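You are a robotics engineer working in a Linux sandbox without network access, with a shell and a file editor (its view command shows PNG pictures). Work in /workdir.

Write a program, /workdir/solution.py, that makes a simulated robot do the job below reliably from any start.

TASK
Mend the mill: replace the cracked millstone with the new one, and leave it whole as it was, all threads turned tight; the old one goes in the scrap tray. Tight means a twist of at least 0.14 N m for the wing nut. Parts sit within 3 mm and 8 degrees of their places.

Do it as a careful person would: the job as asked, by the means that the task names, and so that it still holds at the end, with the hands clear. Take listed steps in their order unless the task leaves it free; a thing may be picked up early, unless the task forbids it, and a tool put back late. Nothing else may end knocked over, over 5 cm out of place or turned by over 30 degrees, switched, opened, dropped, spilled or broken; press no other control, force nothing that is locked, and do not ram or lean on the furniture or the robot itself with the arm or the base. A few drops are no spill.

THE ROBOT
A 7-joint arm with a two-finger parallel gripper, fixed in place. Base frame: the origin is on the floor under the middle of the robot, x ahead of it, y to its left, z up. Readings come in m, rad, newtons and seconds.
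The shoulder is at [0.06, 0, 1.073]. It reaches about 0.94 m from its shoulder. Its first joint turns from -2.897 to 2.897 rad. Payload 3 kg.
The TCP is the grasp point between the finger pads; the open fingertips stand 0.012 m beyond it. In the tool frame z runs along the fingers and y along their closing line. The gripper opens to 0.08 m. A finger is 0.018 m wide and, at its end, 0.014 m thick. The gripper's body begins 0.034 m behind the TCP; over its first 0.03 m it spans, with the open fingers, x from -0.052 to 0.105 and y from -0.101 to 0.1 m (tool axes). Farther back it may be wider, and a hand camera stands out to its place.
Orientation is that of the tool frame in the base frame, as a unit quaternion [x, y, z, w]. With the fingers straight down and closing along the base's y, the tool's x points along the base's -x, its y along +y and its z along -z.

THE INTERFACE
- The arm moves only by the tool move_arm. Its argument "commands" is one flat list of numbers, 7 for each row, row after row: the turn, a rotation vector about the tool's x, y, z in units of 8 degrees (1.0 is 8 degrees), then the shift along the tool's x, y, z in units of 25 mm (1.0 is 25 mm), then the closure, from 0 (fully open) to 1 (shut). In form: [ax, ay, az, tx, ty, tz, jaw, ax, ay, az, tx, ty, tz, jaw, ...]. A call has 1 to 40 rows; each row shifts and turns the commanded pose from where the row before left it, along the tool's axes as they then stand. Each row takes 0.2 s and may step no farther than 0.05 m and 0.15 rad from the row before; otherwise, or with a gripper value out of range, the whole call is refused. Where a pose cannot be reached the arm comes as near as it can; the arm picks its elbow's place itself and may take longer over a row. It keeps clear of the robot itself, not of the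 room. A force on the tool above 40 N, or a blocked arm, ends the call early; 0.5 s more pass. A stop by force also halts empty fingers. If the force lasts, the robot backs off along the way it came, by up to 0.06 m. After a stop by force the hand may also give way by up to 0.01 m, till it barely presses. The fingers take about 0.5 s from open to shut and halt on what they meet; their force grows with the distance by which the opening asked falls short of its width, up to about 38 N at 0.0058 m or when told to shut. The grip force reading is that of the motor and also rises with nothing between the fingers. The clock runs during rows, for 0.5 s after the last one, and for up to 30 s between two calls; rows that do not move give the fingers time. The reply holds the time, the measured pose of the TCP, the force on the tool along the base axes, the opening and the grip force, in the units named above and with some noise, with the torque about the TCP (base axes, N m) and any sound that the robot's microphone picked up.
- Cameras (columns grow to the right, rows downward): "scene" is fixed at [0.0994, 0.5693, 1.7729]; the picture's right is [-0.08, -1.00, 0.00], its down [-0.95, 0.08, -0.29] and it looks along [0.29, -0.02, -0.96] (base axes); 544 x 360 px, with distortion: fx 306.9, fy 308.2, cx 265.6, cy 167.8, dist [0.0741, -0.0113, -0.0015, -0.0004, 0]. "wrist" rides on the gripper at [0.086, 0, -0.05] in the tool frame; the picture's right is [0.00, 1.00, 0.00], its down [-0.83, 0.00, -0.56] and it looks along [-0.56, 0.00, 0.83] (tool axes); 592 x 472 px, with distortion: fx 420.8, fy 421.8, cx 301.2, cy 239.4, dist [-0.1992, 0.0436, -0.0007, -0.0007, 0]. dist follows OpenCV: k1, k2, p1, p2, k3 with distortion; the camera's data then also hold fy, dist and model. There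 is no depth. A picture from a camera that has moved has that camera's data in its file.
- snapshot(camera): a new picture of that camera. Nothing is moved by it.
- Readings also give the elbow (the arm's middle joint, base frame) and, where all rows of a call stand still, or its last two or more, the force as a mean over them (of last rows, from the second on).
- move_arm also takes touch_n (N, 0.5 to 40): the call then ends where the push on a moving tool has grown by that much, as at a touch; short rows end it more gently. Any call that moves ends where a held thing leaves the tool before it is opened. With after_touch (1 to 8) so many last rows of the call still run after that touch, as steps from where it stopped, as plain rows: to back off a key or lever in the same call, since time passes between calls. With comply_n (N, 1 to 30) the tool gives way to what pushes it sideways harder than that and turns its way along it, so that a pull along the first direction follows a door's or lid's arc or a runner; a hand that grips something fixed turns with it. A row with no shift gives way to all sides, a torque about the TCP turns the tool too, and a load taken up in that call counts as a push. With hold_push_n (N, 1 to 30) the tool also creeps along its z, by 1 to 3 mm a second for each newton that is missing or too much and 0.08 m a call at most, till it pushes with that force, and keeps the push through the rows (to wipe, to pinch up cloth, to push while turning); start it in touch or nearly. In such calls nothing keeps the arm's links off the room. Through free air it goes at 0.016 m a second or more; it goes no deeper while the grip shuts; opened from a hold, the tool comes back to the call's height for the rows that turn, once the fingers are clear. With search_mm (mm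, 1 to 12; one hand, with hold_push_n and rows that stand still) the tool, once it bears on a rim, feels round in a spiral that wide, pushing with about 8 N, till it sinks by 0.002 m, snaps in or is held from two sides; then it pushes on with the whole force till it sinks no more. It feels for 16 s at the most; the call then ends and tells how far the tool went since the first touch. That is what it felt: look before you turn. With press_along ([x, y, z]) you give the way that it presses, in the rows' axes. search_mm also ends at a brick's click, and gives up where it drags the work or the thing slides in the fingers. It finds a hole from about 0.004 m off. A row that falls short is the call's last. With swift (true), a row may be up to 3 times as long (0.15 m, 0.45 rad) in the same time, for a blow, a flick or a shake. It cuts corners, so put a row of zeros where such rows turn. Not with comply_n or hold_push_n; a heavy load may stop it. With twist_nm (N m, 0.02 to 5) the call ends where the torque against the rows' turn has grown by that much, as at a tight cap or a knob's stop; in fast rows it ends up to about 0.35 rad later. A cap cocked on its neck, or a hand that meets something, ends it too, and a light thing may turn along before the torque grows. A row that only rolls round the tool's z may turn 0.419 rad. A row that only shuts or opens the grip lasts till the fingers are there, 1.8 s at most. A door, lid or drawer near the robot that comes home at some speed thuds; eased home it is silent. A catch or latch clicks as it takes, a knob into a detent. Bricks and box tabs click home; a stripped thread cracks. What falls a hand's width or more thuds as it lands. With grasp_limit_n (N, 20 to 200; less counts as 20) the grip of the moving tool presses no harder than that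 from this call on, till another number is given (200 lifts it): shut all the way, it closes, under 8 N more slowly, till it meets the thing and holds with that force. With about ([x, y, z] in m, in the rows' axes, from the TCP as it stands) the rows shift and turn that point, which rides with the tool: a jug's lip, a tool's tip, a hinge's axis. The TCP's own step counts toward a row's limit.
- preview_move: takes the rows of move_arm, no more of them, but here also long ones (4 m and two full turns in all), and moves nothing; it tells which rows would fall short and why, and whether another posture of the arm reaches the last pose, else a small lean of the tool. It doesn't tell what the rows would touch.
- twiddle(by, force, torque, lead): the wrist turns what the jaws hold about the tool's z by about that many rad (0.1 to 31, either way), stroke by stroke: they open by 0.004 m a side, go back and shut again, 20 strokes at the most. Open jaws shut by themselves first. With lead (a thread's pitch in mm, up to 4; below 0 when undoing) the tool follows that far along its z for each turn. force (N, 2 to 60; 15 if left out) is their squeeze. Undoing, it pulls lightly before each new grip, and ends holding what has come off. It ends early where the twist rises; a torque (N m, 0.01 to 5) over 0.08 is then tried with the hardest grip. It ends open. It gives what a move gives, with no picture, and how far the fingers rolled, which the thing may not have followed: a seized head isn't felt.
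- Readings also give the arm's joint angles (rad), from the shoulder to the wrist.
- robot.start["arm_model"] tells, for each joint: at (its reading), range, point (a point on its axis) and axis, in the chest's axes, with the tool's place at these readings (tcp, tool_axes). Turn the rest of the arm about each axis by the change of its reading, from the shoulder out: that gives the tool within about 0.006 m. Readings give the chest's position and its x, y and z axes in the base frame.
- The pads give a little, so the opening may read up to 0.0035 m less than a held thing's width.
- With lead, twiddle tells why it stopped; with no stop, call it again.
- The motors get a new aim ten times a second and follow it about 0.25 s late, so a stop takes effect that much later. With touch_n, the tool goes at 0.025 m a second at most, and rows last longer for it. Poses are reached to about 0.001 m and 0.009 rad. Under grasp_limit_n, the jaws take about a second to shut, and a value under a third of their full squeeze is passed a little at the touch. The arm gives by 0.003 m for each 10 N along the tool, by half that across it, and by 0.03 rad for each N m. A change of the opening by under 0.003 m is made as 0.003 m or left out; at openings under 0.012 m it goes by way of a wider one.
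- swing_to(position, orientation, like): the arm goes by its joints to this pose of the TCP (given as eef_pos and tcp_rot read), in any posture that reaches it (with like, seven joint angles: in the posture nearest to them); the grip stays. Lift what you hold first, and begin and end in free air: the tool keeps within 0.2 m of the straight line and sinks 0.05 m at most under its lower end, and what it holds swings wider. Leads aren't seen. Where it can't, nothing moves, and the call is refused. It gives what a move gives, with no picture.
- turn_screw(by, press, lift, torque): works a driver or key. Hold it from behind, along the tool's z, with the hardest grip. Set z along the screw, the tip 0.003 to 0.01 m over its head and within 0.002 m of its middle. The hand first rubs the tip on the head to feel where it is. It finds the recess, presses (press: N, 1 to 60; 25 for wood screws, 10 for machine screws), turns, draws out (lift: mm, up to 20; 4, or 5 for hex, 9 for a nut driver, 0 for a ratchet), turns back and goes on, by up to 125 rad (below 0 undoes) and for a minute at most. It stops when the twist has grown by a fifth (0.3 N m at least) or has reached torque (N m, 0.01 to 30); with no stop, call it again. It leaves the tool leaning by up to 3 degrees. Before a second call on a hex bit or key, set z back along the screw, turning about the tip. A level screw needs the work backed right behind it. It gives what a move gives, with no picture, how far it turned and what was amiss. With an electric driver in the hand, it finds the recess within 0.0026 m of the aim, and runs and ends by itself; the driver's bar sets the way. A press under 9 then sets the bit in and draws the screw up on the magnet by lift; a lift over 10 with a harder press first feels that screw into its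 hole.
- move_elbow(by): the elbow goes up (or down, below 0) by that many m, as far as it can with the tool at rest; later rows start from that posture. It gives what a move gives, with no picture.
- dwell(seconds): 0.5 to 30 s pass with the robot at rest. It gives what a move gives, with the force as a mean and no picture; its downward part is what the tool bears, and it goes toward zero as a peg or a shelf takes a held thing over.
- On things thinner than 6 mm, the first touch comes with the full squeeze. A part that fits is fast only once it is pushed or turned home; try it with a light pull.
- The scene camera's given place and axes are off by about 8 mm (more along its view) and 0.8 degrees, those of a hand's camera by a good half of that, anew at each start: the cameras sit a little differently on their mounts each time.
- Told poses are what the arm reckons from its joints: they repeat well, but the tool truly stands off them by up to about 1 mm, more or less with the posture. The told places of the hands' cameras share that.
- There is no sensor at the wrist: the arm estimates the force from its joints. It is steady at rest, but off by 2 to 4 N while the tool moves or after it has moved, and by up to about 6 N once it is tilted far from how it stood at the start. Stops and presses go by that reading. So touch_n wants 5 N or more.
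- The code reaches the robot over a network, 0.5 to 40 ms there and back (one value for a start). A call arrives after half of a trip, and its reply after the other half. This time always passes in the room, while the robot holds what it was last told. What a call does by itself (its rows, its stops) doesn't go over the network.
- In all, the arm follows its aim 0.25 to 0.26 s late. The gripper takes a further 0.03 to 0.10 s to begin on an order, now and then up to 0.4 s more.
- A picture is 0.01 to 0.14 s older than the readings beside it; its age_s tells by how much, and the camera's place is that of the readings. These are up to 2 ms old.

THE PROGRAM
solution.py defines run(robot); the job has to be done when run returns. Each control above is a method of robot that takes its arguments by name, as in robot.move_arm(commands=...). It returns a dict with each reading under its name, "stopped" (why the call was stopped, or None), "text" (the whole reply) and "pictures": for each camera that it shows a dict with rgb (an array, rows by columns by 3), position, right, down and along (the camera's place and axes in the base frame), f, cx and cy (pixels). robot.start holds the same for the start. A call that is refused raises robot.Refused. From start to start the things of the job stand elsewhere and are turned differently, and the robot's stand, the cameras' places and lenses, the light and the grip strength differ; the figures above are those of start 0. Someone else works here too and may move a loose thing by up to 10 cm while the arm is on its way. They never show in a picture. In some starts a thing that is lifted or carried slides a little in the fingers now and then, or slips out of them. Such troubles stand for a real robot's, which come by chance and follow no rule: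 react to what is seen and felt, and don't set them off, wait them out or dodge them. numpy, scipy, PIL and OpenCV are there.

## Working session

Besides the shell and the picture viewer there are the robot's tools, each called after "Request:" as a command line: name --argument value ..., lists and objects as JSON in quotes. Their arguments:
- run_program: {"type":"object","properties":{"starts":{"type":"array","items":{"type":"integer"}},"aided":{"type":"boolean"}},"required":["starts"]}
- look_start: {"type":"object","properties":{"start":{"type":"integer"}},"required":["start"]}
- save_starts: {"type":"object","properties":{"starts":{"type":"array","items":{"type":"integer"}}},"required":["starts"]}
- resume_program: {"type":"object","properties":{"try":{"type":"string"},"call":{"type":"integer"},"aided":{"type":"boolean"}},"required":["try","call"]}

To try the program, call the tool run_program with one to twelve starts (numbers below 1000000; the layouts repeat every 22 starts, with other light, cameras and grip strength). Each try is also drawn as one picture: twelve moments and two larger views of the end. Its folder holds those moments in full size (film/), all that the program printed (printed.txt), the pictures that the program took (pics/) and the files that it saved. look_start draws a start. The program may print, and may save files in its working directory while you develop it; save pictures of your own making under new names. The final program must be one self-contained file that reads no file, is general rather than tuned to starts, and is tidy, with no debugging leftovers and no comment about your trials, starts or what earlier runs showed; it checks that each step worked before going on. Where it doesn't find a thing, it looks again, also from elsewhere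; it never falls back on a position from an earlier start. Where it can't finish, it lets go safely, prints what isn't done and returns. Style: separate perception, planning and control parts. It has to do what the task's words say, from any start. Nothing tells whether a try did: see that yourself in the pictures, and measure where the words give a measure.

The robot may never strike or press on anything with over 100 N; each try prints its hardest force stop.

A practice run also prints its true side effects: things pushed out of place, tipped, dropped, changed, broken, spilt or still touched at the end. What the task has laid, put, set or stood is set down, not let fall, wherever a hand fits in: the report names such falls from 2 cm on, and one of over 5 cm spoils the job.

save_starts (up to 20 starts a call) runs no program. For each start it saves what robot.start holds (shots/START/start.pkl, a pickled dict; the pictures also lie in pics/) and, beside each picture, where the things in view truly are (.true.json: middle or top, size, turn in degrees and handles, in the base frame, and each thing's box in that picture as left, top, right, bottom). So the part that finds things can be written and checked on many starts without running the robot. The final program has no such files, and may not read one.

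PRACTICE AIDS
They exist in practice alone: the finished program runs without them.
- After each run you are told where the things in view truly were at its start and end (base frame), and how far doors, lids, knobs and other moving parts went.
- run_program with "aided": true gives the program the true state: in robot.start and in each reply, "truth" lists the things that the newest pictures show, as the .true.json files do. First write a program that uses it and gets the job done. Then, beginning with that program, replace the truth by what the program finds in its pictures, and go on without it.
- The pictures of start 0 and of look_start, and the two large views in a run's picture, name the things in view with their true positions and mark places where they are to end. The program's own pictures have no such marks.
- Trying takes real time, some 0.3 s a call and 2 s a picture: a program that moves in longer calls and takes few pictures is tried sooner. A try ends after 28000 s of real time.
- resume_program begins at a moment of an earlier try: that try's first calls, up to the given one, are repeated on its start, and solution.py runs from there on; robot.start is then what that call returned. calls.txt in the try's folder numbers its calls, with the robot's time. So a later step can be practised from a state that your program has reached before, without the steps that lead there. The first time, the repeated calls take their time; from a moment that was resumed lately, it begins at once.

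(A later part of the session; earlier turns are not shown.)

```bash
cd /workdir; ls; wc -l src/*; cat src/10_geometry.py src/20_shape.py src/25_parts.py
```

```text
dev
pics
runs
shots
solution.py
src
start0
  112 src/10_geometry.py
  100 src/20_shape.py
  235 src/25_parts.py
  263 src/30_view.py
   95 src/35_find.py
  116 src/38_eyes.py
   63 src/40_kinematics.py
  199 src/45_planner.py
   57 src/50_arm.py
  232 src/60_handler.py
  103 src/65_nut.py
  162 src/70_job.py
 1737 total
"""Mend the seed mill: take it apart, scrap the cracked stone and rebuild it with the new one."""
import collections
import functools
import itertools

import cv2
import numpy as np
from scipy.spatial import ConvexHull
from scipy.spatial.transform import Rotation

rad = np.radians
UP = np.array([0.0, 0.0, 1.0])

TABLE = 0.74            # height of the table top; heights on the mill count from it
SPINDLE_TIP = 0.150
THREAD_TOP = 0.144      # the nut's underside stands this high where its thread takes
KEY = 0.005             # a part that misses its key rides about this much over its seat
PITCH = 0.00125
CRANK_LEAD = rad(7)     # the crank is set ahead by this much, as the nut drags it back on its way down
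CRANK_DROOP = rad(12)   # the crank tips by this much while no nut holds it down
OPEN = 0.08             # the gripper's widest opening
LEANS = rad([-33, 52])   # between these the hand's body stays clear of the table
SHOULDER = np.array([0.06, 0.0, 0.0])


class Setback(Exception):
    """Something did not go as planned; the step looks again and starts over."""


# ---------------------------------------------------------------- geometry

def turn(vector):
    return Rotation.from_rotvec(vector).as_matrix()


def turn_vector(matrix):
    return Rotation.from_matrix(matrix).as_rotvec()


def frame(position=(0, 0, 0), axes=np.eye(3)):
    pose = np.eye(4)
    pose[:3, :3], pose[:3, 3] = axes, position
    return pose


def tool_pose(reading):
    return frame(reading['eef_pos'], Rotation.from_quat(reading['tcp_rot']).as_matrix())


def upright(position, yaw):
    return frame(position, turn(UP * yaw))


def invert(pose):
    return frame(-pose[:3, :3].T @ pose[:3, 3], pose[:3, :3].T)


def carry(pose, points):
    return np.asarray(points) @ pose[:3, :3].T + pose[:3, 3]


def shifted(pose, shift):
    return frame(pose[:3, 3] + shift, pose[:3, :3])


def turned(pose, vector, centre):
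    """The pose after a turn about a point, both given in the base frame."""
    return frame(centre, turn(vector)) @ frame(-np.asarray(centre)) @ pose


def yaw_of(pose):
    return np.arctan2(pose[1, 0], pose[0, 0])


def tilt_of(pose):
    return np.arccos(np.clip(pose[2, 2], -1, 1))


def wrap(angle, period=2 * np.pi):
    return (angle + period / 2) % period - period / 2


def bearing(point):
    return np.arctan2(point[..., 1] - SHOULDER[1], point[..., 0] - SHOULDER[0])


def heading(angle):
    return np.stack([np.cos(angle), np.sin(angle), np.zeros_like(angle, dtype=float)], -1)


def length(vector):
    return np.linalg.norm(vector, axis=-1)


def apart(first, second):
    """The level distance between points."""
    return length((first - second)[..., :2])


def pose_error(pose, guess):
    return np.r_[pose[:3, 3] - guess[:3, 3], turn_vector(pose[:3, :3] @ guess[:3, :3].T)]


def hand(yaw, lean=0.0):
    """Tool axes with x toward yaw and the fingers down; a lean tips them toward yaw."""
    return turn(UP * yaw) @ np.diag([1.0, -1.0, -1.0]) @ turn([0, lean, 0])


def nudged(pose, change):
    return frame(pose[:3, 3] + change[:3], turn(change[3:]) @ pose[:3, :3])


# ---------------------------------------------------------------- shapes of the things

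class Shape:
    """A rigid thing as the edges that a picture shows of it and the convex solids that fill it.

    Edges run anticlockwise seen from above; their sign says whether the inner side is the
    brighter (1) or the darker (-1) one, or that this is unknown (0).
    """

    def __init__(self, spacing):
        self.spacing = spacing
        self.marks = np.zeros((0, 7))
        self.cones = []
        self.solids = []

    def line(self, start, end, sign=0):
        start, end = np.array(start, float), np.array(end, float)
        count = max(2, int(length(end - start) / self.spacing))
        points = start + np.outer((np.arange(count) + 0.5) / count, end - start)
        self._mark(points, np.tile((end - start) / length(end - start), (count, 1)), sign)

    def loop(self, corners, sign=0):
        for start, end in zip(corners, np.roll(corners, -1, 0)):
            self.line(start, end, sign)

    def ring(self, radius, z, sign=0, centre=(0, 0)):
        count = max(12, int(2 * np.pi * radius / self.spacing))
        angles = np.arange(count) * 2 * np.pi / count
        self._mark(radius * heading(angles) + [*centre, z], heading(angles + np.pi / 2), sign)

    def cone(self, low_radius, low, high_radius, high, centre=(0, 0), outline=True):
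        around = heading(np.arange(24) * np.pi / 12)
        self.solid(np.vstack([low_radius * around + [*centre, low], high_radius * around + [*centre, high]]))
        if outline:
            self.cones.append((low_radius, low, high_radius, high, np.array([*centre, 0.0])))

    def block(self, low, high):
        self.solid(np.array(list(itertools.product(*zip(low, high)))))

    def solid(self, corners):
        planes = np.unique(np.round(ConvexHull(corners).equations, 6), axis=0)
        self.solids.append((corners, planes))

    def add(self, other, z):
        """Take in another shape that stands z higher."""
        self.marks = np.vstack([self.marks, other.marks + np.eye(7)[2] * z])
        self.cones += [(first, low + z, second, high + z, centre) for first, low, second, high, centre in other.cones]
        for corners, _ in other.solids:
            self.solid(corners + z * UP)

    def _mark(self, points, tangents, sign):
        self.marks = np.vstack([self.marks, np.column_stack([points, tangents, np.full(len(points), sign)])])

    def edges(self, eye):
        """Edge samples (point, tangent, sign), with the outlines of round parts as seen from eye."""
        marks = [self.marks]
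        for low_radius, low, high_radius, high, centre in self.cones:
            away = eye - centre
            radius = low_radius + (high_radius - low_radius) * (away[2] - low) / (high - low)
            if abs(radius) >= length(away[:2]):
                continue
            count = max(2, int((high - low) / self.spacing))
            for side in (-1, 1):
                out = heading(np.arctan2(away[1], away[0]) + side * np.arccos(radius / length(away[:2])))
                run = (high_radius - low_radius) * out + (high - low) * UP
                points = centre + low_radius * out + low * UP + np.outer((np.arange(count) + 0.5) / count, run)
                marks.append(np.column_stack([points, np.tile([*run / length(run), 0], (count, 1))]))
        return np.vstack(marks)

    def hides(self, points, eye, margin):
        """Which points lie behind the solids, grown by margin; all in the shape's own frame."""
        hidden = np.zeros(len(points), bool)
        for _, planes in self.solids:
            start = points @ planes[:, :3].T + planes[:, 3] - margin
            rate = (eye - points) @ planes[:, :3].T + 1e-12
            crossing = -start / rate
            enter = np.where(rate < 0, crossing, 0).max(1).clip(0)
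            leave = np.where(rate > 0, crossing, 1).min(1).clip(None, 1)
            hidden |= enter < leave
        return hidden

    def distance(self, points):
        """A lower bound of each point's distance from the solids, below zero inside them."""
        return np.min([(points @ planes[:, :3].T + planes[:, 3]).max(-1) for _, planes in self.solids], 0)

    def corners(self):
        return np.vstack([corners for corners, _ in self.solids])

    def skin(self, spacing):
        """Points spread over the solids' faces."""
        shares = np.array([(a, b, 30 - a - b) for a in range(31) for b in range(31 - a)]) / 30
        points = np.vstack([shares @ corners[face] for corners, _ in self.solids
                            for face in ConvexHull(corners).simplices])
        return points[np.unique(np.round(points / spacing), axis=0, return_index=True)[1]]


def rectangle(half_x, half_y, z):
    return np.array([[half_x, half_y, z], [-half_x, half_y, z], [-half_x, -half_y, z], [half_x, -half_y, z]])


def foot_shape():
    shape = Shape(0.004)
    shape.block([-0.0997, -0.0746, 0], [0.0997, 0.0746, 0.016])
    shape.loop(rectangle(0.0997, 0.0746, 0.0155), 1)
    shape.cone(0.0578, 0.022, 0.024, 0.040, outline=False)
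    shape.ring(0.0578, 0.022, -1)
    shape.cone(0.044, 0.058, 0.0488, 0.0735, outline=False)
    shape.ring(0.0488, 0.0735)
    shape.ring(0.0457, 0.0735, -1)
    shape.cone(0.021, 0.030, 0.021, 0.082, outline=False)
    shape.ring(0.021, 0.082, 1)
    shape.cone(0.004, 0.087, 0.004, SPINDLE_TIP - 0.001)
    shape.ring(0.003, SPINDLE_TIP, 1)
    return shape


def stone_shape(grooved):
    shape = Shape(0.002)
    shape.cone(0.0288, 0, 0.0288, 0.02)
    shape.ring(0.0288, 0)
    shape.ring(0.0288, 0.02)
    if grooved:
        for angle in rad(np.arange(-1.7, 358, 20)):
            for y, sign in ((0.0066, 1), (0.0055, -1)):
                shape.line(*carry(upright(0.02 * UP, angle), [[0.0075, y, 0], [0.026, y, 0]]), sign)
    return shape


def runner_shape():
    shape = Shape(0.002)
    shape.cone(0.029, 0, 0.029, 0.022)
    shape.cone(0.009, 0.022, 0.009, 0.028, outline=False)
    shape.ring(0.029, 0)
    shape.ring(0.029, 0.026)
    shape.ring(0.0261, 0.026, -1)
    for angle in rad(np.arange(0, 360, 60)):
        shape.ring(0.0044, 0.0218, -1, 0.0174 * heading(angle)[:2])
    return shape


def crank_shape():
    shape, knob = Shape(0.0015), (0.0857, 0)
    shape.cone(0.014, 0, 0.014, 0.0118)
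    shape.ring(0.014, 0)
    shape.ring(0.014, 0.0118)
    shape.ring(0.0058, 0.0118)
    shape.block([0, -0.007, 0.0075], [0.093, 0.007, 0.0115])
    for y, z in itertools.product((-0.007, 0.007), (0.0077, 0.0113)):
        shape.line([0.014, y, z], [0.08, y, z])
    shape.ring(0.0055, 0, centre=knob)
    shape.cone(0.0055, 0, 0.0055, 0.0075, knob)
    shape.cone(0.0065, 0.0115, 0.0117, 0.021, knob)
    shape.cone(0.0117, 0.021, 0.0117, 0.044, knob)
    shape.cone(0.0117, 0.044, 0.008, 0.048, knob, outline=False)
    return shape


def nut_shape():
    shape = Shape(0.0012)
    shape.cone(0.009, 0, 0.009, 0.012)
    shape.ring(0.009, 0)
    shape.ring(0.009, 0.012)
    shape.ring(0.0049, 0.012, -1)
    wing = 0.001 * np.array([[7.2, 12], [10.8, 22], [13.5, 24.2], [18.4, 23.6], [20.6, 21], [20.4, 12], [18, 9], [9, 4.5]])
    for side in (-1, 1):
        faces = [np.array([[side * x, y, z] for x, z in wing]) for y in (-0.00195, 0.00195)]
        shape.solid(np.vstack(faces))
        for face in faces:
            for start, end in zip(face, face[1:]):
                shape.line(start, end)
    return shape


def tray_shape():
    shape = Shape(0.005)
    shape.block([-0.075, -0.06, 0], [0.075, 0.06, 0.004])
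    for side in (-1, 1):
        shape.block([side * 0.072, -0.06, 0], [side * 0.075, 0.06, 0.025])
        shape.block([-0.075, side * 0.057, 0], [0.075, side * 0.06, 0.025])
    shape.loop(rectangle(0.0746, 0.0596, 0.0246), 1)
    shape.loop(rectangle(0.0722, 0.0572, 0.0249), -1)
    shape.loop(rectangle(0.0746, 0.0596, 0.001))
    return shape


def leaflet_shape():
    """The sheet leans back from the middle of its lower edge, toward y."""
    shape = Shape(0.008)
    sheet = np.array([[-0.211, 0, 0.002], [0.211, 0, 0.002], [0.211, 0.15, 0.265], [-0.211, 0.15, 0.265]])
    shape.solid(np.vstack([sheet, [[-0.211, 0.19, 0], [0.211, 0.19, 0]]]))
    shape.loop(sheet)
    return shape


@functools.lru_cache(maxsize=None)
def finger_shape(gap):
    shape = Shape(0.002)
    for side in (-1, 1):
        tip = [[x, side * (gap / 2 + y), z] for x in (-0.009, 0.009) for y in (0, 0.0145) for z in (-0.005, 0.011)]
        root = [[x, side * (gap / 2 + y), -0.034] for x in (-0.011, 0.011) for y in (0.010, 0.032)]
        shape.solid(np.array(tip))
        shape.solid(np.array(tip[::2] + root))
    return shape


def palm_shape():
    shape = Shape(0.01)
    shape.solid(np.vstack([rectangle(0.022, 0.102, -0.034), rectangle(0.032, 0.104, -0.06), rectangle(0.032, 0.104, -0.1)]))
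    shape.cone(0.052, -0.2, 0.052, -0.046)
    camera = (0.03, -0.04), (0.07, -0.04), (0.106, -0.059), (0.106, -0.09), (0.03, -0.09)
    shape.solid(np.array([[x, y, z] for x, z in camera for y in (-0.022, 0.022)]))
    return shape


Grasp = collections.namedtuple('Grasp', 'tool opening width cost', defaults=[0.0])


class Thing:
    """Something on the table: what is known of its kind, and its pose when it was last seen.

    colour is the one by which it is spotted; that colour covers about area (m^2) around spot.
    symmetry is the turn about its axis after which it looks the same; lying lists how it can rest
    when it has fallen over, as a roll about its x axis after a turn about its own axis (degrees).
    """

    def __init__(self, name, shape, colour, area, spot, symmetry, lying=()):
        self.name, self.shape, self.colour, self.area = name, shape, colour, area
        self.spot, self.symmetry = np.array(spot, float), rad(symmetry)
        self.rests = [self.resting(frame(axes=turn([roll, 0, 0]) @ turn(UP * spin)), 0)
                      for roll, spin in rad([(0, 0), *lying])]
        self.pose, self.seen = np.eye(4), False

    @property
    def position(self):
        return self.pose[:3, 3]

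    @property
    def middle(self):
        return carry(self.pose, self.spot)

    def resting(self, pose, floor):
        """The pose, raised or lowered till the thing's lowest point is at the floor's height."""
        return shifted(pose, UP * (floor - carry(pose, self.shape.corners())[:, 2].min()))


class Part(Thing):
    """A thing that goes on the spindle, at the height seat.

    Its grasps, given in its own frame, serve while it stands. Otherwise the fingers may close
    along the y axis of any of its pinches, at any lean, and leaning the hand back rights it.
    play lists turns (vectors, in degrees) that it may take between the shut fingers.
    """

    def __init__(self, name, seat, grasps, pinches, *looks, play=np.zeros((1, 3)), **more):
        super().__init__(name, *looks, **more)
        self.seat, self.grasps, self.pinches, self.play = seat, grasps, pinches, rad(play)


class World:
    """All things of the job, and which part the hand holds at which pose in the tool's frame."""

    def __init__(self):
        by_rim = [Grasp(frame(0.016 * UP, hand(yaw, rad(45))), OPEN, 0.0575) for yaw in rad(np.arange(0, 360, 10))]
        by_arm = [Grasp(frame([0.047, 0, 0.0145], hand(np.pi, -lean)), 0.036, 0.0132, 2 * lean) for lean in rad([0, 13, 26])]
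        by_hub = [Grasp(frame(0.016 * UP, hand(yaw)), 0.06, 0.0168) for yaw in (0, np.pi)]
        across = [Grasp(frame(0.012 * UP, hand(yaw)), OPEN, 0.0575) for yaw in rad(np.arange(0, 180, 30))]
        arm_and_knob = [Grasp(frame([0.047, 0, 0.0095]), 0.048, 0.0132),
                        Grasp(frame([0.0857, 0, 0.0325], hand(np.pi / 2)), 0.042, 0.0225)]
        any_side = [Grasp(frame(0.009 * UP), 0.044, 0.0168), Grasp(frame(0.0165 * UP, hand(np.pi / 2)), 0.058, 0.039),
                    Grasp(frame(0.009 * UP, turn([np.pi / 2, 0, 0])), 0.044, 0.014)]
        self.mill = Thing('mill', foot_shape(), 'tan', 0.03, [0, 0, 0.016], 180)
        self.tray = Thing('scrap tray', tray_shape(), 'yellow', 0.02, [0, 0, 0.015], 180)
        self.leaflet = Thing('leaflet', leaflet_shape(), 'white', 0.13, [0, 0, 0], 360)
        self.old = Part('cracked stone', 0.082, by_rim, across, stone_shape(False), 'tan', 0.003, [0, 0, 0.01], 10,
                        lying=[(90, 0)])
        self.new = Part('new stone', 0.082, by_rim, across, stone_shape(True), 'white', 0.003, [0, 0, 0.012], 20,
                        lying=[(90, 0), (90, 10), (180, 0)], play=np.outer([-7, 0, 7], UP))
        self.runner = Part('runner', 0.102, by_rim, across, runner_shape(), 'grey', 0.003, [0, 0, 0.014], 60,
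                           lying=[(90, 0), (90, 20), (90, 40), (180, 0)], play=np.outer([-10, 0, 10], UP))
        self.crank = Part('crank', 0.124, by_arm, arm_and_knob, crank_shape(), 'white', 0.0016, [0.03, 0, 0.01], 360,
                          lying=[(-90, -1.5), (90, 1.5), (158, 90)], play=np.outer([-9, -4, 0, 4, 9], [0, 1, 0]))
        self.nut = Part('wing nut', 0.136, by_hub, any_side, nut_shape(), 'yellow', 0.0006, [0, 0, 0.012], 180,
                        lying=[(90, 0), (90, -18), (90, 18), (120, 0), (180, 0)], play=np.outer(range(-24, 25, 8), UP))
        self.stack = [self.old, self.runner, self.crank, self.nut]
        self.parts = [self.new, *self.stack]
        self.held, self.grip = None, None

    def whole_mill(self):
        """The mill as one thing, with its stack of parts on it."""
        shape = foot_shape()
        for part in self.stack:
            shape.add(part.shape, part.seat)
        return Thing('mill', shape, self.mill.colour, self.mill.area, self.mill.spot, 360)

    def standing(self):
        return [thing for thing in (self.mill, self.tray, self.leaflet, *self.parts)
                if thing.seen and thing is not self.held]

    def bodies(self, *without):
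        return [(thing.shape, thing.pose) for thing in self.standing() if thing not in without]

    def on_spindle(self, height, yaw):
        return upright(self.mill.position + height * UP, yaw)

    def bowl(self):
        """Points round the inside of the bowl's rim."""
        return self.mill.position + 0.044 * heading(rad(np.arange(0, 360, 15))) + 0.0735 * UP

    def height(self, part):
        """How high a part's underside stands on the spindle."""
        return part.position[2] - self.mill.position[2]

    def mounted(self):
        """The parts that are on the spindle, or were when last seen."""
        return [part for part in self.parts if part is not self.held
                and apart(part.position, self.mill.position) < 0.008 and part.position[2] > TABLE + 0.07]

    def scrapped(self):
        return self.floor(self.old.middle, self.old) == TABLE + 0.004 and self.old.middle[2] < TABLE + 0.04

    def floor(self, point, thing, margin=0.0):
        """The height of what bears a thing at or below this point: the mill's bowl or board, the tray or the table."""
        for bearer, half_size, height in ((self.mill, 0.045, 0.062), (self.mill, [0.1, 0.075], 0.016),
                                          (self.tray, [0.075, 0.06], 0.004)):
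            x, y, z = carry(invert(bearer.pose), point)
            if thing in self.parts and bearer.seen and np.all(np.abs([x, y]) - margin < half_size) and z > height - 0.02:
                return TABLE + height
        return TABLE


def drooping(pose, angle):
    """The pose of the crank once it has tipped over the rim of the runner's boss by this angle."""
    return turned(pose, angle * pose[:3, 1], carry(pose, [0.013, 0, 0.006]))
```

```bash
cd /workdir; cat src/45_planner.py
```

```text
def above(pose):
    """The pose from which the hand goes straight down to work at this one."""
    return shifted(pose, UP * np.clip(TABLE + 0.19 - pose[2, 3], 0, 0.08))


def overhead(pose, height=0.25):
    """The pose raised above the mill's top, and drawn in to where the arm reaches at that height."""
    position = pose[:3, 3]
    inward = -heading(bearing(position)) * max(0, apart(position, SHOULDER) - 0.76)
    return shifted(pose, inward + UP * max(0, TABLE + height - position[2]))


def wiggle(height, radius):
    """Points that wind twice round an upright axis as they sink past a height."""
    shares = np.linspace(0, 1, 13)
    return radius * heading(4 * np.pi * shares) + np.outer(height + 0.002 - 0.004 * shares, UP)


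def setting_lean(grip):
    """The hand's lean for setting down a part, as upright as the table lets it be; and the part's tilt then."""
    level = np.arctan2(grip[0, 2], -grip[2, 2]) if abs(grip[1, 2]) < 0.8 else 0
    for wanted in wrap(level + rad([0, 90, -90, 180])):
        lean = np.clip(wanted, *LEANS)
        if abs(lean - wanted) < rad(22):
            return lean, tilt_of(frame(axes=hand(0, lean)) @ grip)


class Planner:
    """Chooses grasps, places and postures that the arm reaches with ease and with room around the hand."""

    AMPLE = 0.04

    def __init__(self, start, world):
        self.world, self.arm = world, Kinematics(start)
        self.palm = palm_shape().skin(0.01)
        self.eye = carry(invert(tool_pose(start)), start['pictures']['wrist']['position'])
        self.ground = None
        self.chance = np.random.default_rng(0)      # lets a second attempt differ from the first

    def clearance(self, joints, opening, bodies):
        """For each posture, the least distance of the hand and the forearm from the bodies."""
        tools, pivots, _ = self.arm.forward(joints)
        skin = np.vstack([self.palm, finger_shape(opening).skin(0.006)])
        points = skin @ tools[:, :3, :3].swapaxes(1, 2) + tools[:, None, :3, 3]
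        forearm = np.stack([pivots[:, 4], 0.7 * pivots[:, 4] + 0.3 * pivots[:, 3]])
        room = np.minimum(self.AMPLE, forearm[..., 2].min(0) - TABLE - 0.075)
        for shape, pose in bodies:
            local, corners = carry(invert(pose), points), shape.corners()
            near = np.all((local > corners.min(0) - self.AMPLE) & (local < corners.max(0) + self.AMPLE), -1)
            np.minimum.at(room, np.nonzero(near)[0], shape.distance(local[near]))
            room = np.minimum(room, shape.distance(carry(invert(pose), forearm)).min(0) - 0.08)
        return room

    def costs(self, works, opening, part=None, on_spindle=False, later=(), margin=0.001):
        """How awkward it is to handle a part at each of these tool poses; endless where it can't be done.

        later holds further lists of poses, which the arm has to reach from these without a new posture.
        """
        bodies = self.world.bodies(part, *([self.world.mill, *self.world.mounted()] if on_spindle else []))
        postures, costs = self.arm.postures([[*map(overhead, works)], [*map(above, works)], works, *later])
        reached = np.isfinite(costs)
        if reached.any():
            room = np.min([self.clearance(joints[reached], opening, bodies) for joints in postures], 0)
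            costs[reached] += np.where(room > margin, 0.003 / room.clip(margin), np.inf)
        return costs

    @staticmethod
    def cheapest(options, costs, what):
        if not np.isfinite(costs).any():
            raise Setback(f'the hand cannot get at {what}')
        return options[int(np.argmin(costs))]

    def grasp(self, part, seat_yaw=None):
        """The best grasp of a standing part, or None; with seat_yaw it also has to serve for seating it at that yaw."""
        opening, mounted = part.grasps[0].opening, part in self.world.mounted()
        costs = self.costs([part.pose @ grasp.tool for grasp in part.grasps], opening, part, mounted)
        if seat_yaw is not None:
            seat = self.world.on_spindle(part.seat, seat_yaw)
            costs += self.costs([seat @ grasp.tool for grasp in part.grasps], opening, part, True).clip(None, 3)
        if np.isfinite(costs).any() and (mounted or tilt_of(part.pose) < rad(7)):
            return part.grasps[np.argmin(costs + [grasp.cost for grasp in part.grasps])]

    def rescue(self, part):
        """A grasp by which a part that has fallen or is hard to get at can be set down most upright, or None.

        Where the hand has no room to close squarely on it, the fingers take it aside, or askew so that it turns.
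        """
        grasps, costs = [], []
        for pinch, skew, aside in itertools.product(part.pinches, rad([0, -18, 18, -36, 36]), (0, -0.005, 0.005)):
            closing, point = (part.pose @ pinch.tool)[:3, [1, 3]].T
            awkward = 2 * abs(closing[2]) + 12 * abs(skew) + 300 * abs(aside)
            if abs(closing[2]) > 0.5 or awkward > min(costs, default=np.inf):
                continue
            works, lowest = [], self.world.floor(point, part, 0.01) + 0.015
            for side, lean in itertools.product((0, np.pi), np.linspace(*LEANS, 12)):
                axes = hand(np.arctan2(-closing[0], closing[1]) + side + skew, lean)
                work = frame(point + axes @ [aside, 0, -0.004], axes)
                works.append(shifted(work, max(0, lowest - work[2, 3]) * UP))
            tilts = np.array([setting_lean(invert(work) @ part.pose)[1] for work in works])
            grasps += [pinch._replace(tool=invert(part.pose) @ work) for work in works]
            costs += list(self.costs(works, pinch.opening) + 2 * tilts + awkward)
        if np.isfinite(costs).any():
            return grasps[np.argmin(costs + self.chance.uniform(0, 0.3, len(costs)))]

    def cranking(self, angle):
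        """A grasp of the mounted crank's knob that serves for turning it by this angle."""
        crank = self.world.crank
        pinch = crank.pinches[1]
        knob = carry(crank.pose, pinch.tool[:3, 3] + 0.006 * UP)
        works = [frame(knob, hand(yaw, lean)) for yaw in rad(np.arange(0, 360, 20)) for lean in rad([-25, 0, 25, 40])]
        later = [turned(work, angle * UP, self.world.mill.position) for work in works]
        work = self.cheapest(works, self.costs(works, pinch.opening, crank, later=[later]), 'the crank')
        return pinch._replace(tool=invert(crank.pose) @ work)

    def viewpoint(self, part):
        """A pose from which the camera has a close and free view of a part, with room around the open hand."""
        choices = list(itertools.product((0.11, 0.16, 0.21), rad([25, 45, 5]), rad(np.arange(0, 360, 30))))
        poses = [overhead(frame(part.middle + height * UP, hand(yaw, lean)), 0) for height, lean, yaw in choices]
        costs = self.costs(poses, OPEN, margin=0.015) + [20 * height + abs(lean - rad(25)) for height, lean, _ in choices]
        points = carry(part.pose, part.shape.corners())
        for shape, pose in self.world.bodies(part):
            back = invert(pose)
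            costs += [5 * shape.hides(carry(back, points), carry(back @ tool, self.eye), 0.001).mean() for tool in poses]
        return self.cheapest(poses, costs + self.chance.uniform(0, 0.3, len(costs)), f'the {part.name}')

    def seating(self, part, yaw, offsets):
        """The yaws at which to try the held part on its seat: these offsets from yaw, or from one like it."""
        yaws = yaw + np.arange(0, 2 * np.pi - 1e-6, part.symmetry)
        first, *later = [[self.world.on_spindle(part.seat, each + offset) @ invert(self.world.grip) for each in yaws]
                         for offset in offsets]
        costs = self.costs(first, part.grasps[0].opening, part, True, later)
        return self.cheapest(yaws, costs + (part is not self.world.new) * (yaws != yaw), 'the spindle') + offsets

    def parking(self, part, tool, opening):
        """A pose for the held part on bare table, near the mill and well away from all other things."""
        world = self.world
        points, room = self.ground.points[::6, ::6].reshape(-1, 3), self.ground.room[::6, ::6].ravel()
        for thing in world.standing():
            if thing in world.parts and thing not in world.mounted():
                room = np.minimum(room, apart(points, thing.middle) - 0.05)
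        merit = 3 * room.clip(None, 0.11) - apart(points, world.mill.position)
        merit -= 10 * (room < 0.06) + 3 * (np.abs(apart(points, SHOULDER) - 0.56) - 0.12).clip(0)
        places, costs, lean = [], [], setting_lean(world.grip)[0]
        for index in np.argsort(-merit)[:8]:
            for angle in rad(np.arange(-180, 180, 30)):
                yaw = yaw_of(tool) + bearing(points[index]) - bearing(tool[:3, 3]) + angle
                place = frame(axes=hand(yaw, lean)) @ world.grip
                places.append(part.resting(shifted(place, points[index] - carry(place, part.spot)), TABLE))
                costs.append(0.05 * abs(angle) - merit[index])
        costs += self.costs([place @ invert(world.grip) for place in places], opening, part)
        return self.cheapest(places, costs, 'a free place on the table')

    def in_tray(self, part, opening, yaws=rad(np.arange(0, 360, 10))):
        """A pose for the held part in the middle of the tray, tipped so that the palm clears the rim."""
        places = []
        for yaw in yaws:
            place = upright(self.world.tray.position, yaw)
            across = (place @ invert(self.world.grip))[:3, 1]
            places.append(part.resting(turned(place, -rad(10) * across, place[:3, 3]), TABLE + 0.004))
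        costs = self.costs([place @ invert(self.world.grip) for place in places], opening, part)
        return self.cheapest(places, costs, 'the scrap tray')

    def route(self, pose, joints, work, later, stride):
        """The way to work: the pose to which the tool rises, then poses and postures at most stride (rad) apart."""
        routes = []
        for height in (0.25, 0.29, 0.33):
            first, last = overhead(pose, height), overhead(work, height)
            postures, strain = self.arm.postures([[stage] for stage in (last, above(work), work, *later)])
            if not np.isfinite(strain[0]):
                continue
            start, goal = self.arm.solve(first[None], joints[None], 8)[0][0], postures[0, 0]
            stops = np.linspace(start, goal, int(np.abs(goal - start).max() / stride) + 2)
            lifted, room = self.arm.solve(np.array([overhead(tool, height) for tool in self.arm.forward(stops)[0]]), stops, 8)
            stops[1:-1] = np.where(room[:, None] > 0, lifted, stops)[1:-1]
            way = np.vstack([np.linspace(*leg, 6) for leg in zip(stops, stops[1:])])
            poses = [*self.arm.forward(stops)[0][1:-1], last]
            routes.append((self.clearance(way, OPEN, self.world.bodies()).min(), first, list(zip(poses, stops[1:]))))
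            if routes[-1][0] > 0.025:
                break
        if not routes:
            raise Setback('the arm does not reach that far')
        return max(routes, key=lambda route: route[0])[1:]

    def sweep(self, centre):
        """Poses from which the hand camera sees the table, outward from the bearing centre."""
        return [frame(SHOULDER + 0.42 * heading(azimuth) + (TABLE + 0.46) * UP, hand(azimuth + np.pi, rad(4)))
                for azimuth in centre + rad([0, -35, 35, -70, 70])]

    def round_the_mill(self, position):
        """Poses from which views of the mill tell how the camera sits on the hand."""
        return [overhead(frame(position, hand(bearing(position) + rad(yaw), rad(lean))), 0.26)
                for yaw, lean in ((290, 45), (310, 0), (220, 0), (130, 0), (60, 45))]

    def lookouts(self, point):
        """Poses from which to search for something that was last known to be at or over a point."""
        yaws = bearing(point) + rad(self.chance.uniform([250, 75], [330, 150]))
        return [overhead(frame(point, hand(yaw, rad(20))), 0.3) for yaw in yaws] + self.sweep(bearing(point))
```

```bash
cd /workdir; cat src/50_arm.py src/60_handler.py
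```

```text
# ---------------------------------------------------------------- control

class Arm:
    """Moves the tool through poses given in the base frame, and holds the latest readings.

    aim is the pose that the robot was last told to hold; its rows count from there.
    """

    def __init__(self, robot):
        self.robot = robot
        self.opening = OPEN
        self._read(robot.start, tool_pose(robot.start))

    def _read(self, reply, aim):
        self.pose, self.joints = tool_pose(reply), np.array(reply['joint angles'])
        self.gap, self.twist = reply['finger_gap'], reply['moment'][2]
        self.stopped = reply.get('stopped')
        self.aim = self.pose if self.stopped else aim

    def reckon(self, slack):
        """With nothing pushing on the hand, count the next rows from its pose if that is over slack off the aim."""
        error = pose_error(self.pose, self.aim)
        if length(error[:3]) > slack or length(error[3:]) > 0.012:
            self.aim = self.pose

    def _rows(self, start, goal, stride, roll):
        """Even steps from one pose to another; roll limits a step that only turns about the tool's z."""
        vector, shift = turn_vector(start[:3, :3].T @ goal[:3, :3]), goal[:3, 3] - start[:3, 3]
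        limit = roll if length(vector[:2]) < 1e-6 and length(shift) < 0.001 else min(roll, 0.12)
        count = int(max(length(shift) / stride, length(vector) / limit)) + 1
        return [[*vector / count / rad(8), *shift @ start[:3, :3] @ turn(vector * row / count) / count / 0.025,
                 1 - self.opening / OPEN] for row in range(count)]

    def move(self, *poses, stride=0.025, roll=0.12, **options):
        """Go through the poses; tells whether nothing stopped the tool."""
        rows = [row for leg in zip([self.aim, *poses], poses) for row in self._rows(*leg, stride, roll)]
        for first in range(0, len(rows), 40):
            self._read(self.robot.move_arm(commands=np.ravel(rows[first:first + 40]).tolist(), **options), poses[-1])
            if self.stopped:
                break
        return not self.stopped

    def grip(self, opening):
        self.opening = opening
        self._read(self.robot.move_arm(commands=[0.0] * 6 + [1 - opening / OPEN]), self.aim)

    def swing(self, pose, posture):
        """Go to a pose by the joints; tells whether the robot found a way."""
        orientation = Rotation.from_matrix(pose[:3, :3]).as_quat().tolist()
        try:
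            reply = self.robot.swing_to(position=pose[:3, 3].tolist(), orientation=orientation, like=posture.tolist())
        except self.robot.Refused:
            return False
        self._read(reply, pose)
        return True


class Handler:
    """Finds, takes, carries and sets down the parts, and checks each of these as it goes."""

    TOUCH = 10      # N

    def __init__(self, robot):
        self.world = World()
        self.arm = Arm(robot)
        self.eyes = Eyes(robot, self.world)
        self.planner = Planner(robot.start, self.world)
        self.grasp = None

    def look(self):
        return self.eyes.look(self.arm.gap)

    def check_hold(self):
        part = self.world.held
        if part and (self.arm.gap < 0.002 or 'left the tool' in (self.arm.stopped or '')):
            self.release()
            part.seen = False
            raise Setback(f'the {part.name} slipped out of the fingers')

    def check_arrival(self, pose):
        self.arm.reckon(0.002)
        self.check_hold()
        if self.arm.stopped or length(pose[:3, 3] - self.arm.pose[:3, 3]) > 0.008:
            raise Setback(f'the hand did not get where it should: {self.arm.stopped}')

    def move(self, *poses, **options):
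        """Move through free air."""
        self.arm.move(*poses, **options)
        self.check_arrival(poses[-1])

    def feel(self, *poses, stride=0.004):
        """Move slowly, and stop at a touch; tells whether the way was free."""
        free = self.arm.move(*poses, stride=stride, roll=0.06, touch_n=self.TOUCH)
        self.check_hold()
        return free

    def hover(self, pose):
        """Feel the way to a pose in free air, and make up for what the hand then stands off it."""
        self.feel(pose)
        self.arm.reckon(0.0009)
        self.feel(pose)

    def withdraw(self, pose):
        """Move away toward a pose, as far as the arm gets."""
        self.arm.move(pose)
        self.check_arrival(self.arm.pose)

    def swing(self, pose, posture):
        """Go by the joints to a posture; tells whether the robot found a way."""
        if not self.arm.swing(pose, posture):
            return False
        self.check_arrival(pose)
        return True

    def travel(self, work, later=()):
        """Go over all things to the pose above work, in a posture that also serves the later poses."""
        for stride in (1.0, 0.3):
            first, swings = self.planner.route(self.arm.pose, self.arm.joints, work, later, stride)
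            if first[2, 3] > self.arm.pose[2, 3] + 0.005:
                self.move(above(self.arm.pose), first)
            if all(self.swing(*each) for each in swings):
                break
        else:
            raise Setback('the arm finds no way there')
        if self.arm.pose[2, 3] > work[2, 3] + 0.005:
            self.move(above(work))

    def confirm(self, thing, view=None):
        """See that a thing is where it should be, and refine its pose."""
        if not self.eyes.follow(view or self.look(), thing):
            thing.seen = False
            raise Setback(f'the {thing.name} is not where it was')

    def find(self, thing):
        """Search for a thing that has gone missing, from one place after another."""
        last = thing.pose
        for lookout in [] if thing.seen else self.planner.lookouts(thing.position):
            self.travel(lookout)
            if self.eyes.search(self.look(), thing) and self.inspect(thing):
                return
            thing.pose = last
        if not thing.seen:
            raise Setback(f'the {thing.name} is nowhere to be seen')

    def inspect(self, thing):
        """Check from close by how a loose part lies that was seen from afar; tells whether it is there."""
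        if thing in self.world.parts and thing not in self.world.mounted():
            viewpoint = self.planner.viewpoint(thing)
            thing.seen = False
            self.arm.grip(OPEN)
            self.travel(viewpoint)
            self.move(viewpoint)
            self.eyes.pick_out([self.look()], thing)
        return thing.seen

    def reach(self, part, grasp):
        """Bring the open fingers around a part."""
        self.grasp = grasp
        self.travel(part.pose @ grasp.tool)
        self.arm.grip(grasp.opening)
        self.confirm(part)
        self.move(above(part.pose @ grasp.tool))
        self.feel(part.pose @ grasp.tool)
        self.confirm(part)
        self.hover(part.pose @ grasp.tool)
        if length((part.pose @ grasp.tool - self.arm.pose)[:3, 3]) > 0.0025:
            part.seen = False
            raise Setback(f'something keeps the fingers off the {part.name}')

    def close(self, part):
        """Shut the fingers on a part, which they centre between them."""
        self.arm.grip(0)
        if abs(self.arm.gap - self.grasp.width) > 0.005:
            self.arm.grip(self.grasp.opening)
            part.seen = False
            raise Setback(f'the fingers missed the {part.name}')
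        self.world.held, self.world.grip = part, invert(self.arm.pose) @ part.pose
        self.world.grip[1, 3] = invert(self.grasp.tool)[1, 3]

    def holding(self, pose):
        """The tool's pose that brings the held part to this one."""
        return pose @ invert(self.world.grip)

    def release(self, opening=None):
        part, self.world.held = self.world.held, None
        part.pose = self.arm.pose @ self.world.grip
        self.arm.grip(opening or self.grasp.opening)

    def draw_off(self, part):
        """If the held part is on the spindle, level it and lift it clear."""
        world = self.world
        for _ in range(6):
            part.pose = self.arm.pose @ world.grip
            if apart(part.position, world.mill.position) > 0.008 or world.height(part) > SPINDLE_TIP + 0.006:
                return
            self.feel(*[self.holding(world.on_spindle(height, yaw_of(part.pose)))
                        for height in (world.height(part), SPINDLE_TIP + 0.009)])
        raise Setback(f'the {part.name} sticks on the spindle')

    def fetch(self, part):
        """Take a part that has fallen or is hard to get at, and set it on a free place, more upright than it lay."""
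        grasp = self.planner.rescue(part)
        if not grasp:
            part.seen = False
            raise Setback(f'the hand cannot get at the {part.name}')
        self.reach(part, grasp)
        self.close(part)
        if not self.eyes.measure_grip(self.look(), self.grasp):
            self.release()
            part.seen = False
            raise Setback(f'the {part.name} has turned between the fingers')
        self.park()

    def take(self, part, seat_yaw=None):
        """Get a part into the hand and free of the mill, wherever it is."""
        self.find(part)
        for _ in range(4):
            grasp = self.planner.grasp(part, seat_yaw)
            if grasp:
                self.reach(part, grasp)
                self.close(part)
                return self.draw_off(part)
            self.fetch(part)
        raise Setback(f'the {part.name} does not stay upright')

    def lower(self, part, place, opening=None):
        """Set the held part down at a place below the hand, let go, and see where it has come to rest."""
        self.move(above(self.holding(place)))
        for _ in range(3):
            if self.feel(self.holding(shifted(place, -0.002 * UP))):
                break
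        if self.arm.pose[2, 3] > self.holding(place)[2, 3] + 0.025:
            self.planner.ground.block(place[:3, 3])
            raise Setback(f'the {part.name} meets something above its place')
        self.release(opening)
        self.withdraw(above(self.arm.pose))
        part.pose = upright([*part.position[:2], self.world.floor(part.position, part)], yaw_of(part.pose))
        part.seen = tilt_of(place) < rad(45) and self.eyes.follow(self.look(), part)
        self.find(part)

    def park(self):
        """Set what the hand holds down on a free place of the table."""
        part = self.world.held
        self.draw_off(part)
        place = self.planner.parking(part, self.arm.pose, self.grasp.opening)
        work, middle = self.holding(place), carry(place, part.spot)
        self.travel(work)
        view = self.look()
        if not self.eyes.is_bare(view, [*middle[:2], TABLE]):
            self.planner.ground.block(middle)
            raise Setback('something lies on the place that was free')
        self.eyes.measure_grip(view, self.grasp)
        self.lower(part, part.resting(work @ self.world.grip, TABLE))

    def thread(self, part, height, yaws, bearer):
        """Lower the held part down the spindle to a height, in line with the thing that is to bear it.

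        It is wiggled past its key and past what has caught it; where it rides on the key, the next yaw is tried.
        """
        world = self.world
        self.find(world.mill)
        works = [self.holding(world.on_spindle(height, yaw)) for yaw in yaws]
        self.travel(works[0], works[1:])
        view = self.look()
        seen = self.eyes.measure_grip(view, self.grasp)
        self.confirm(world.mill, view)
        if bearer is not world.mill:
            self.eyes.follow(view, bearer)
        centre, key, rides = (bearer.position - world.mill.position) * [1, 1, 0], height + KEY, 0
        for attempt in range(12):
            slip = pose_error(world.grip, invert(self.grasp.tool))
            if not seen or length(slip[:3]) > 0.009 or abs(slip[4]) > rad(12):
                break
            now = world.height(part)
            if now < height + 0.002:
                return
            start, catches = SPINDLE_TIP + 0.004, [key]
            if attempt:
                self.feel(shifted(self.arm.aim, 0.004 * UP))
                rides += abs(now - key - 0.0005) < 0.0025
                start, catches = max(now, key) + 0.004, [now, key] if now > key + 0.003 else [key]
            foot = shifted(self.holding(world.on_spindle(0, yaws[rides % len(yaws)])), centre)
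            self.hover(shifted(foot, start * UP))
            way = [point for catch in catches for point in wiggle(catch, min(0.001 + 0.0002 * attempt, 0.002))]
            self.feel(*[shifted(foot, point) for point in way], shifted(foot, (height - 0.001) * UP))
            seen = self.eyes.measure_grip(self.look(), self.grasp)
        raise Setback(f'the {part.name} did not go down the spindle')
```

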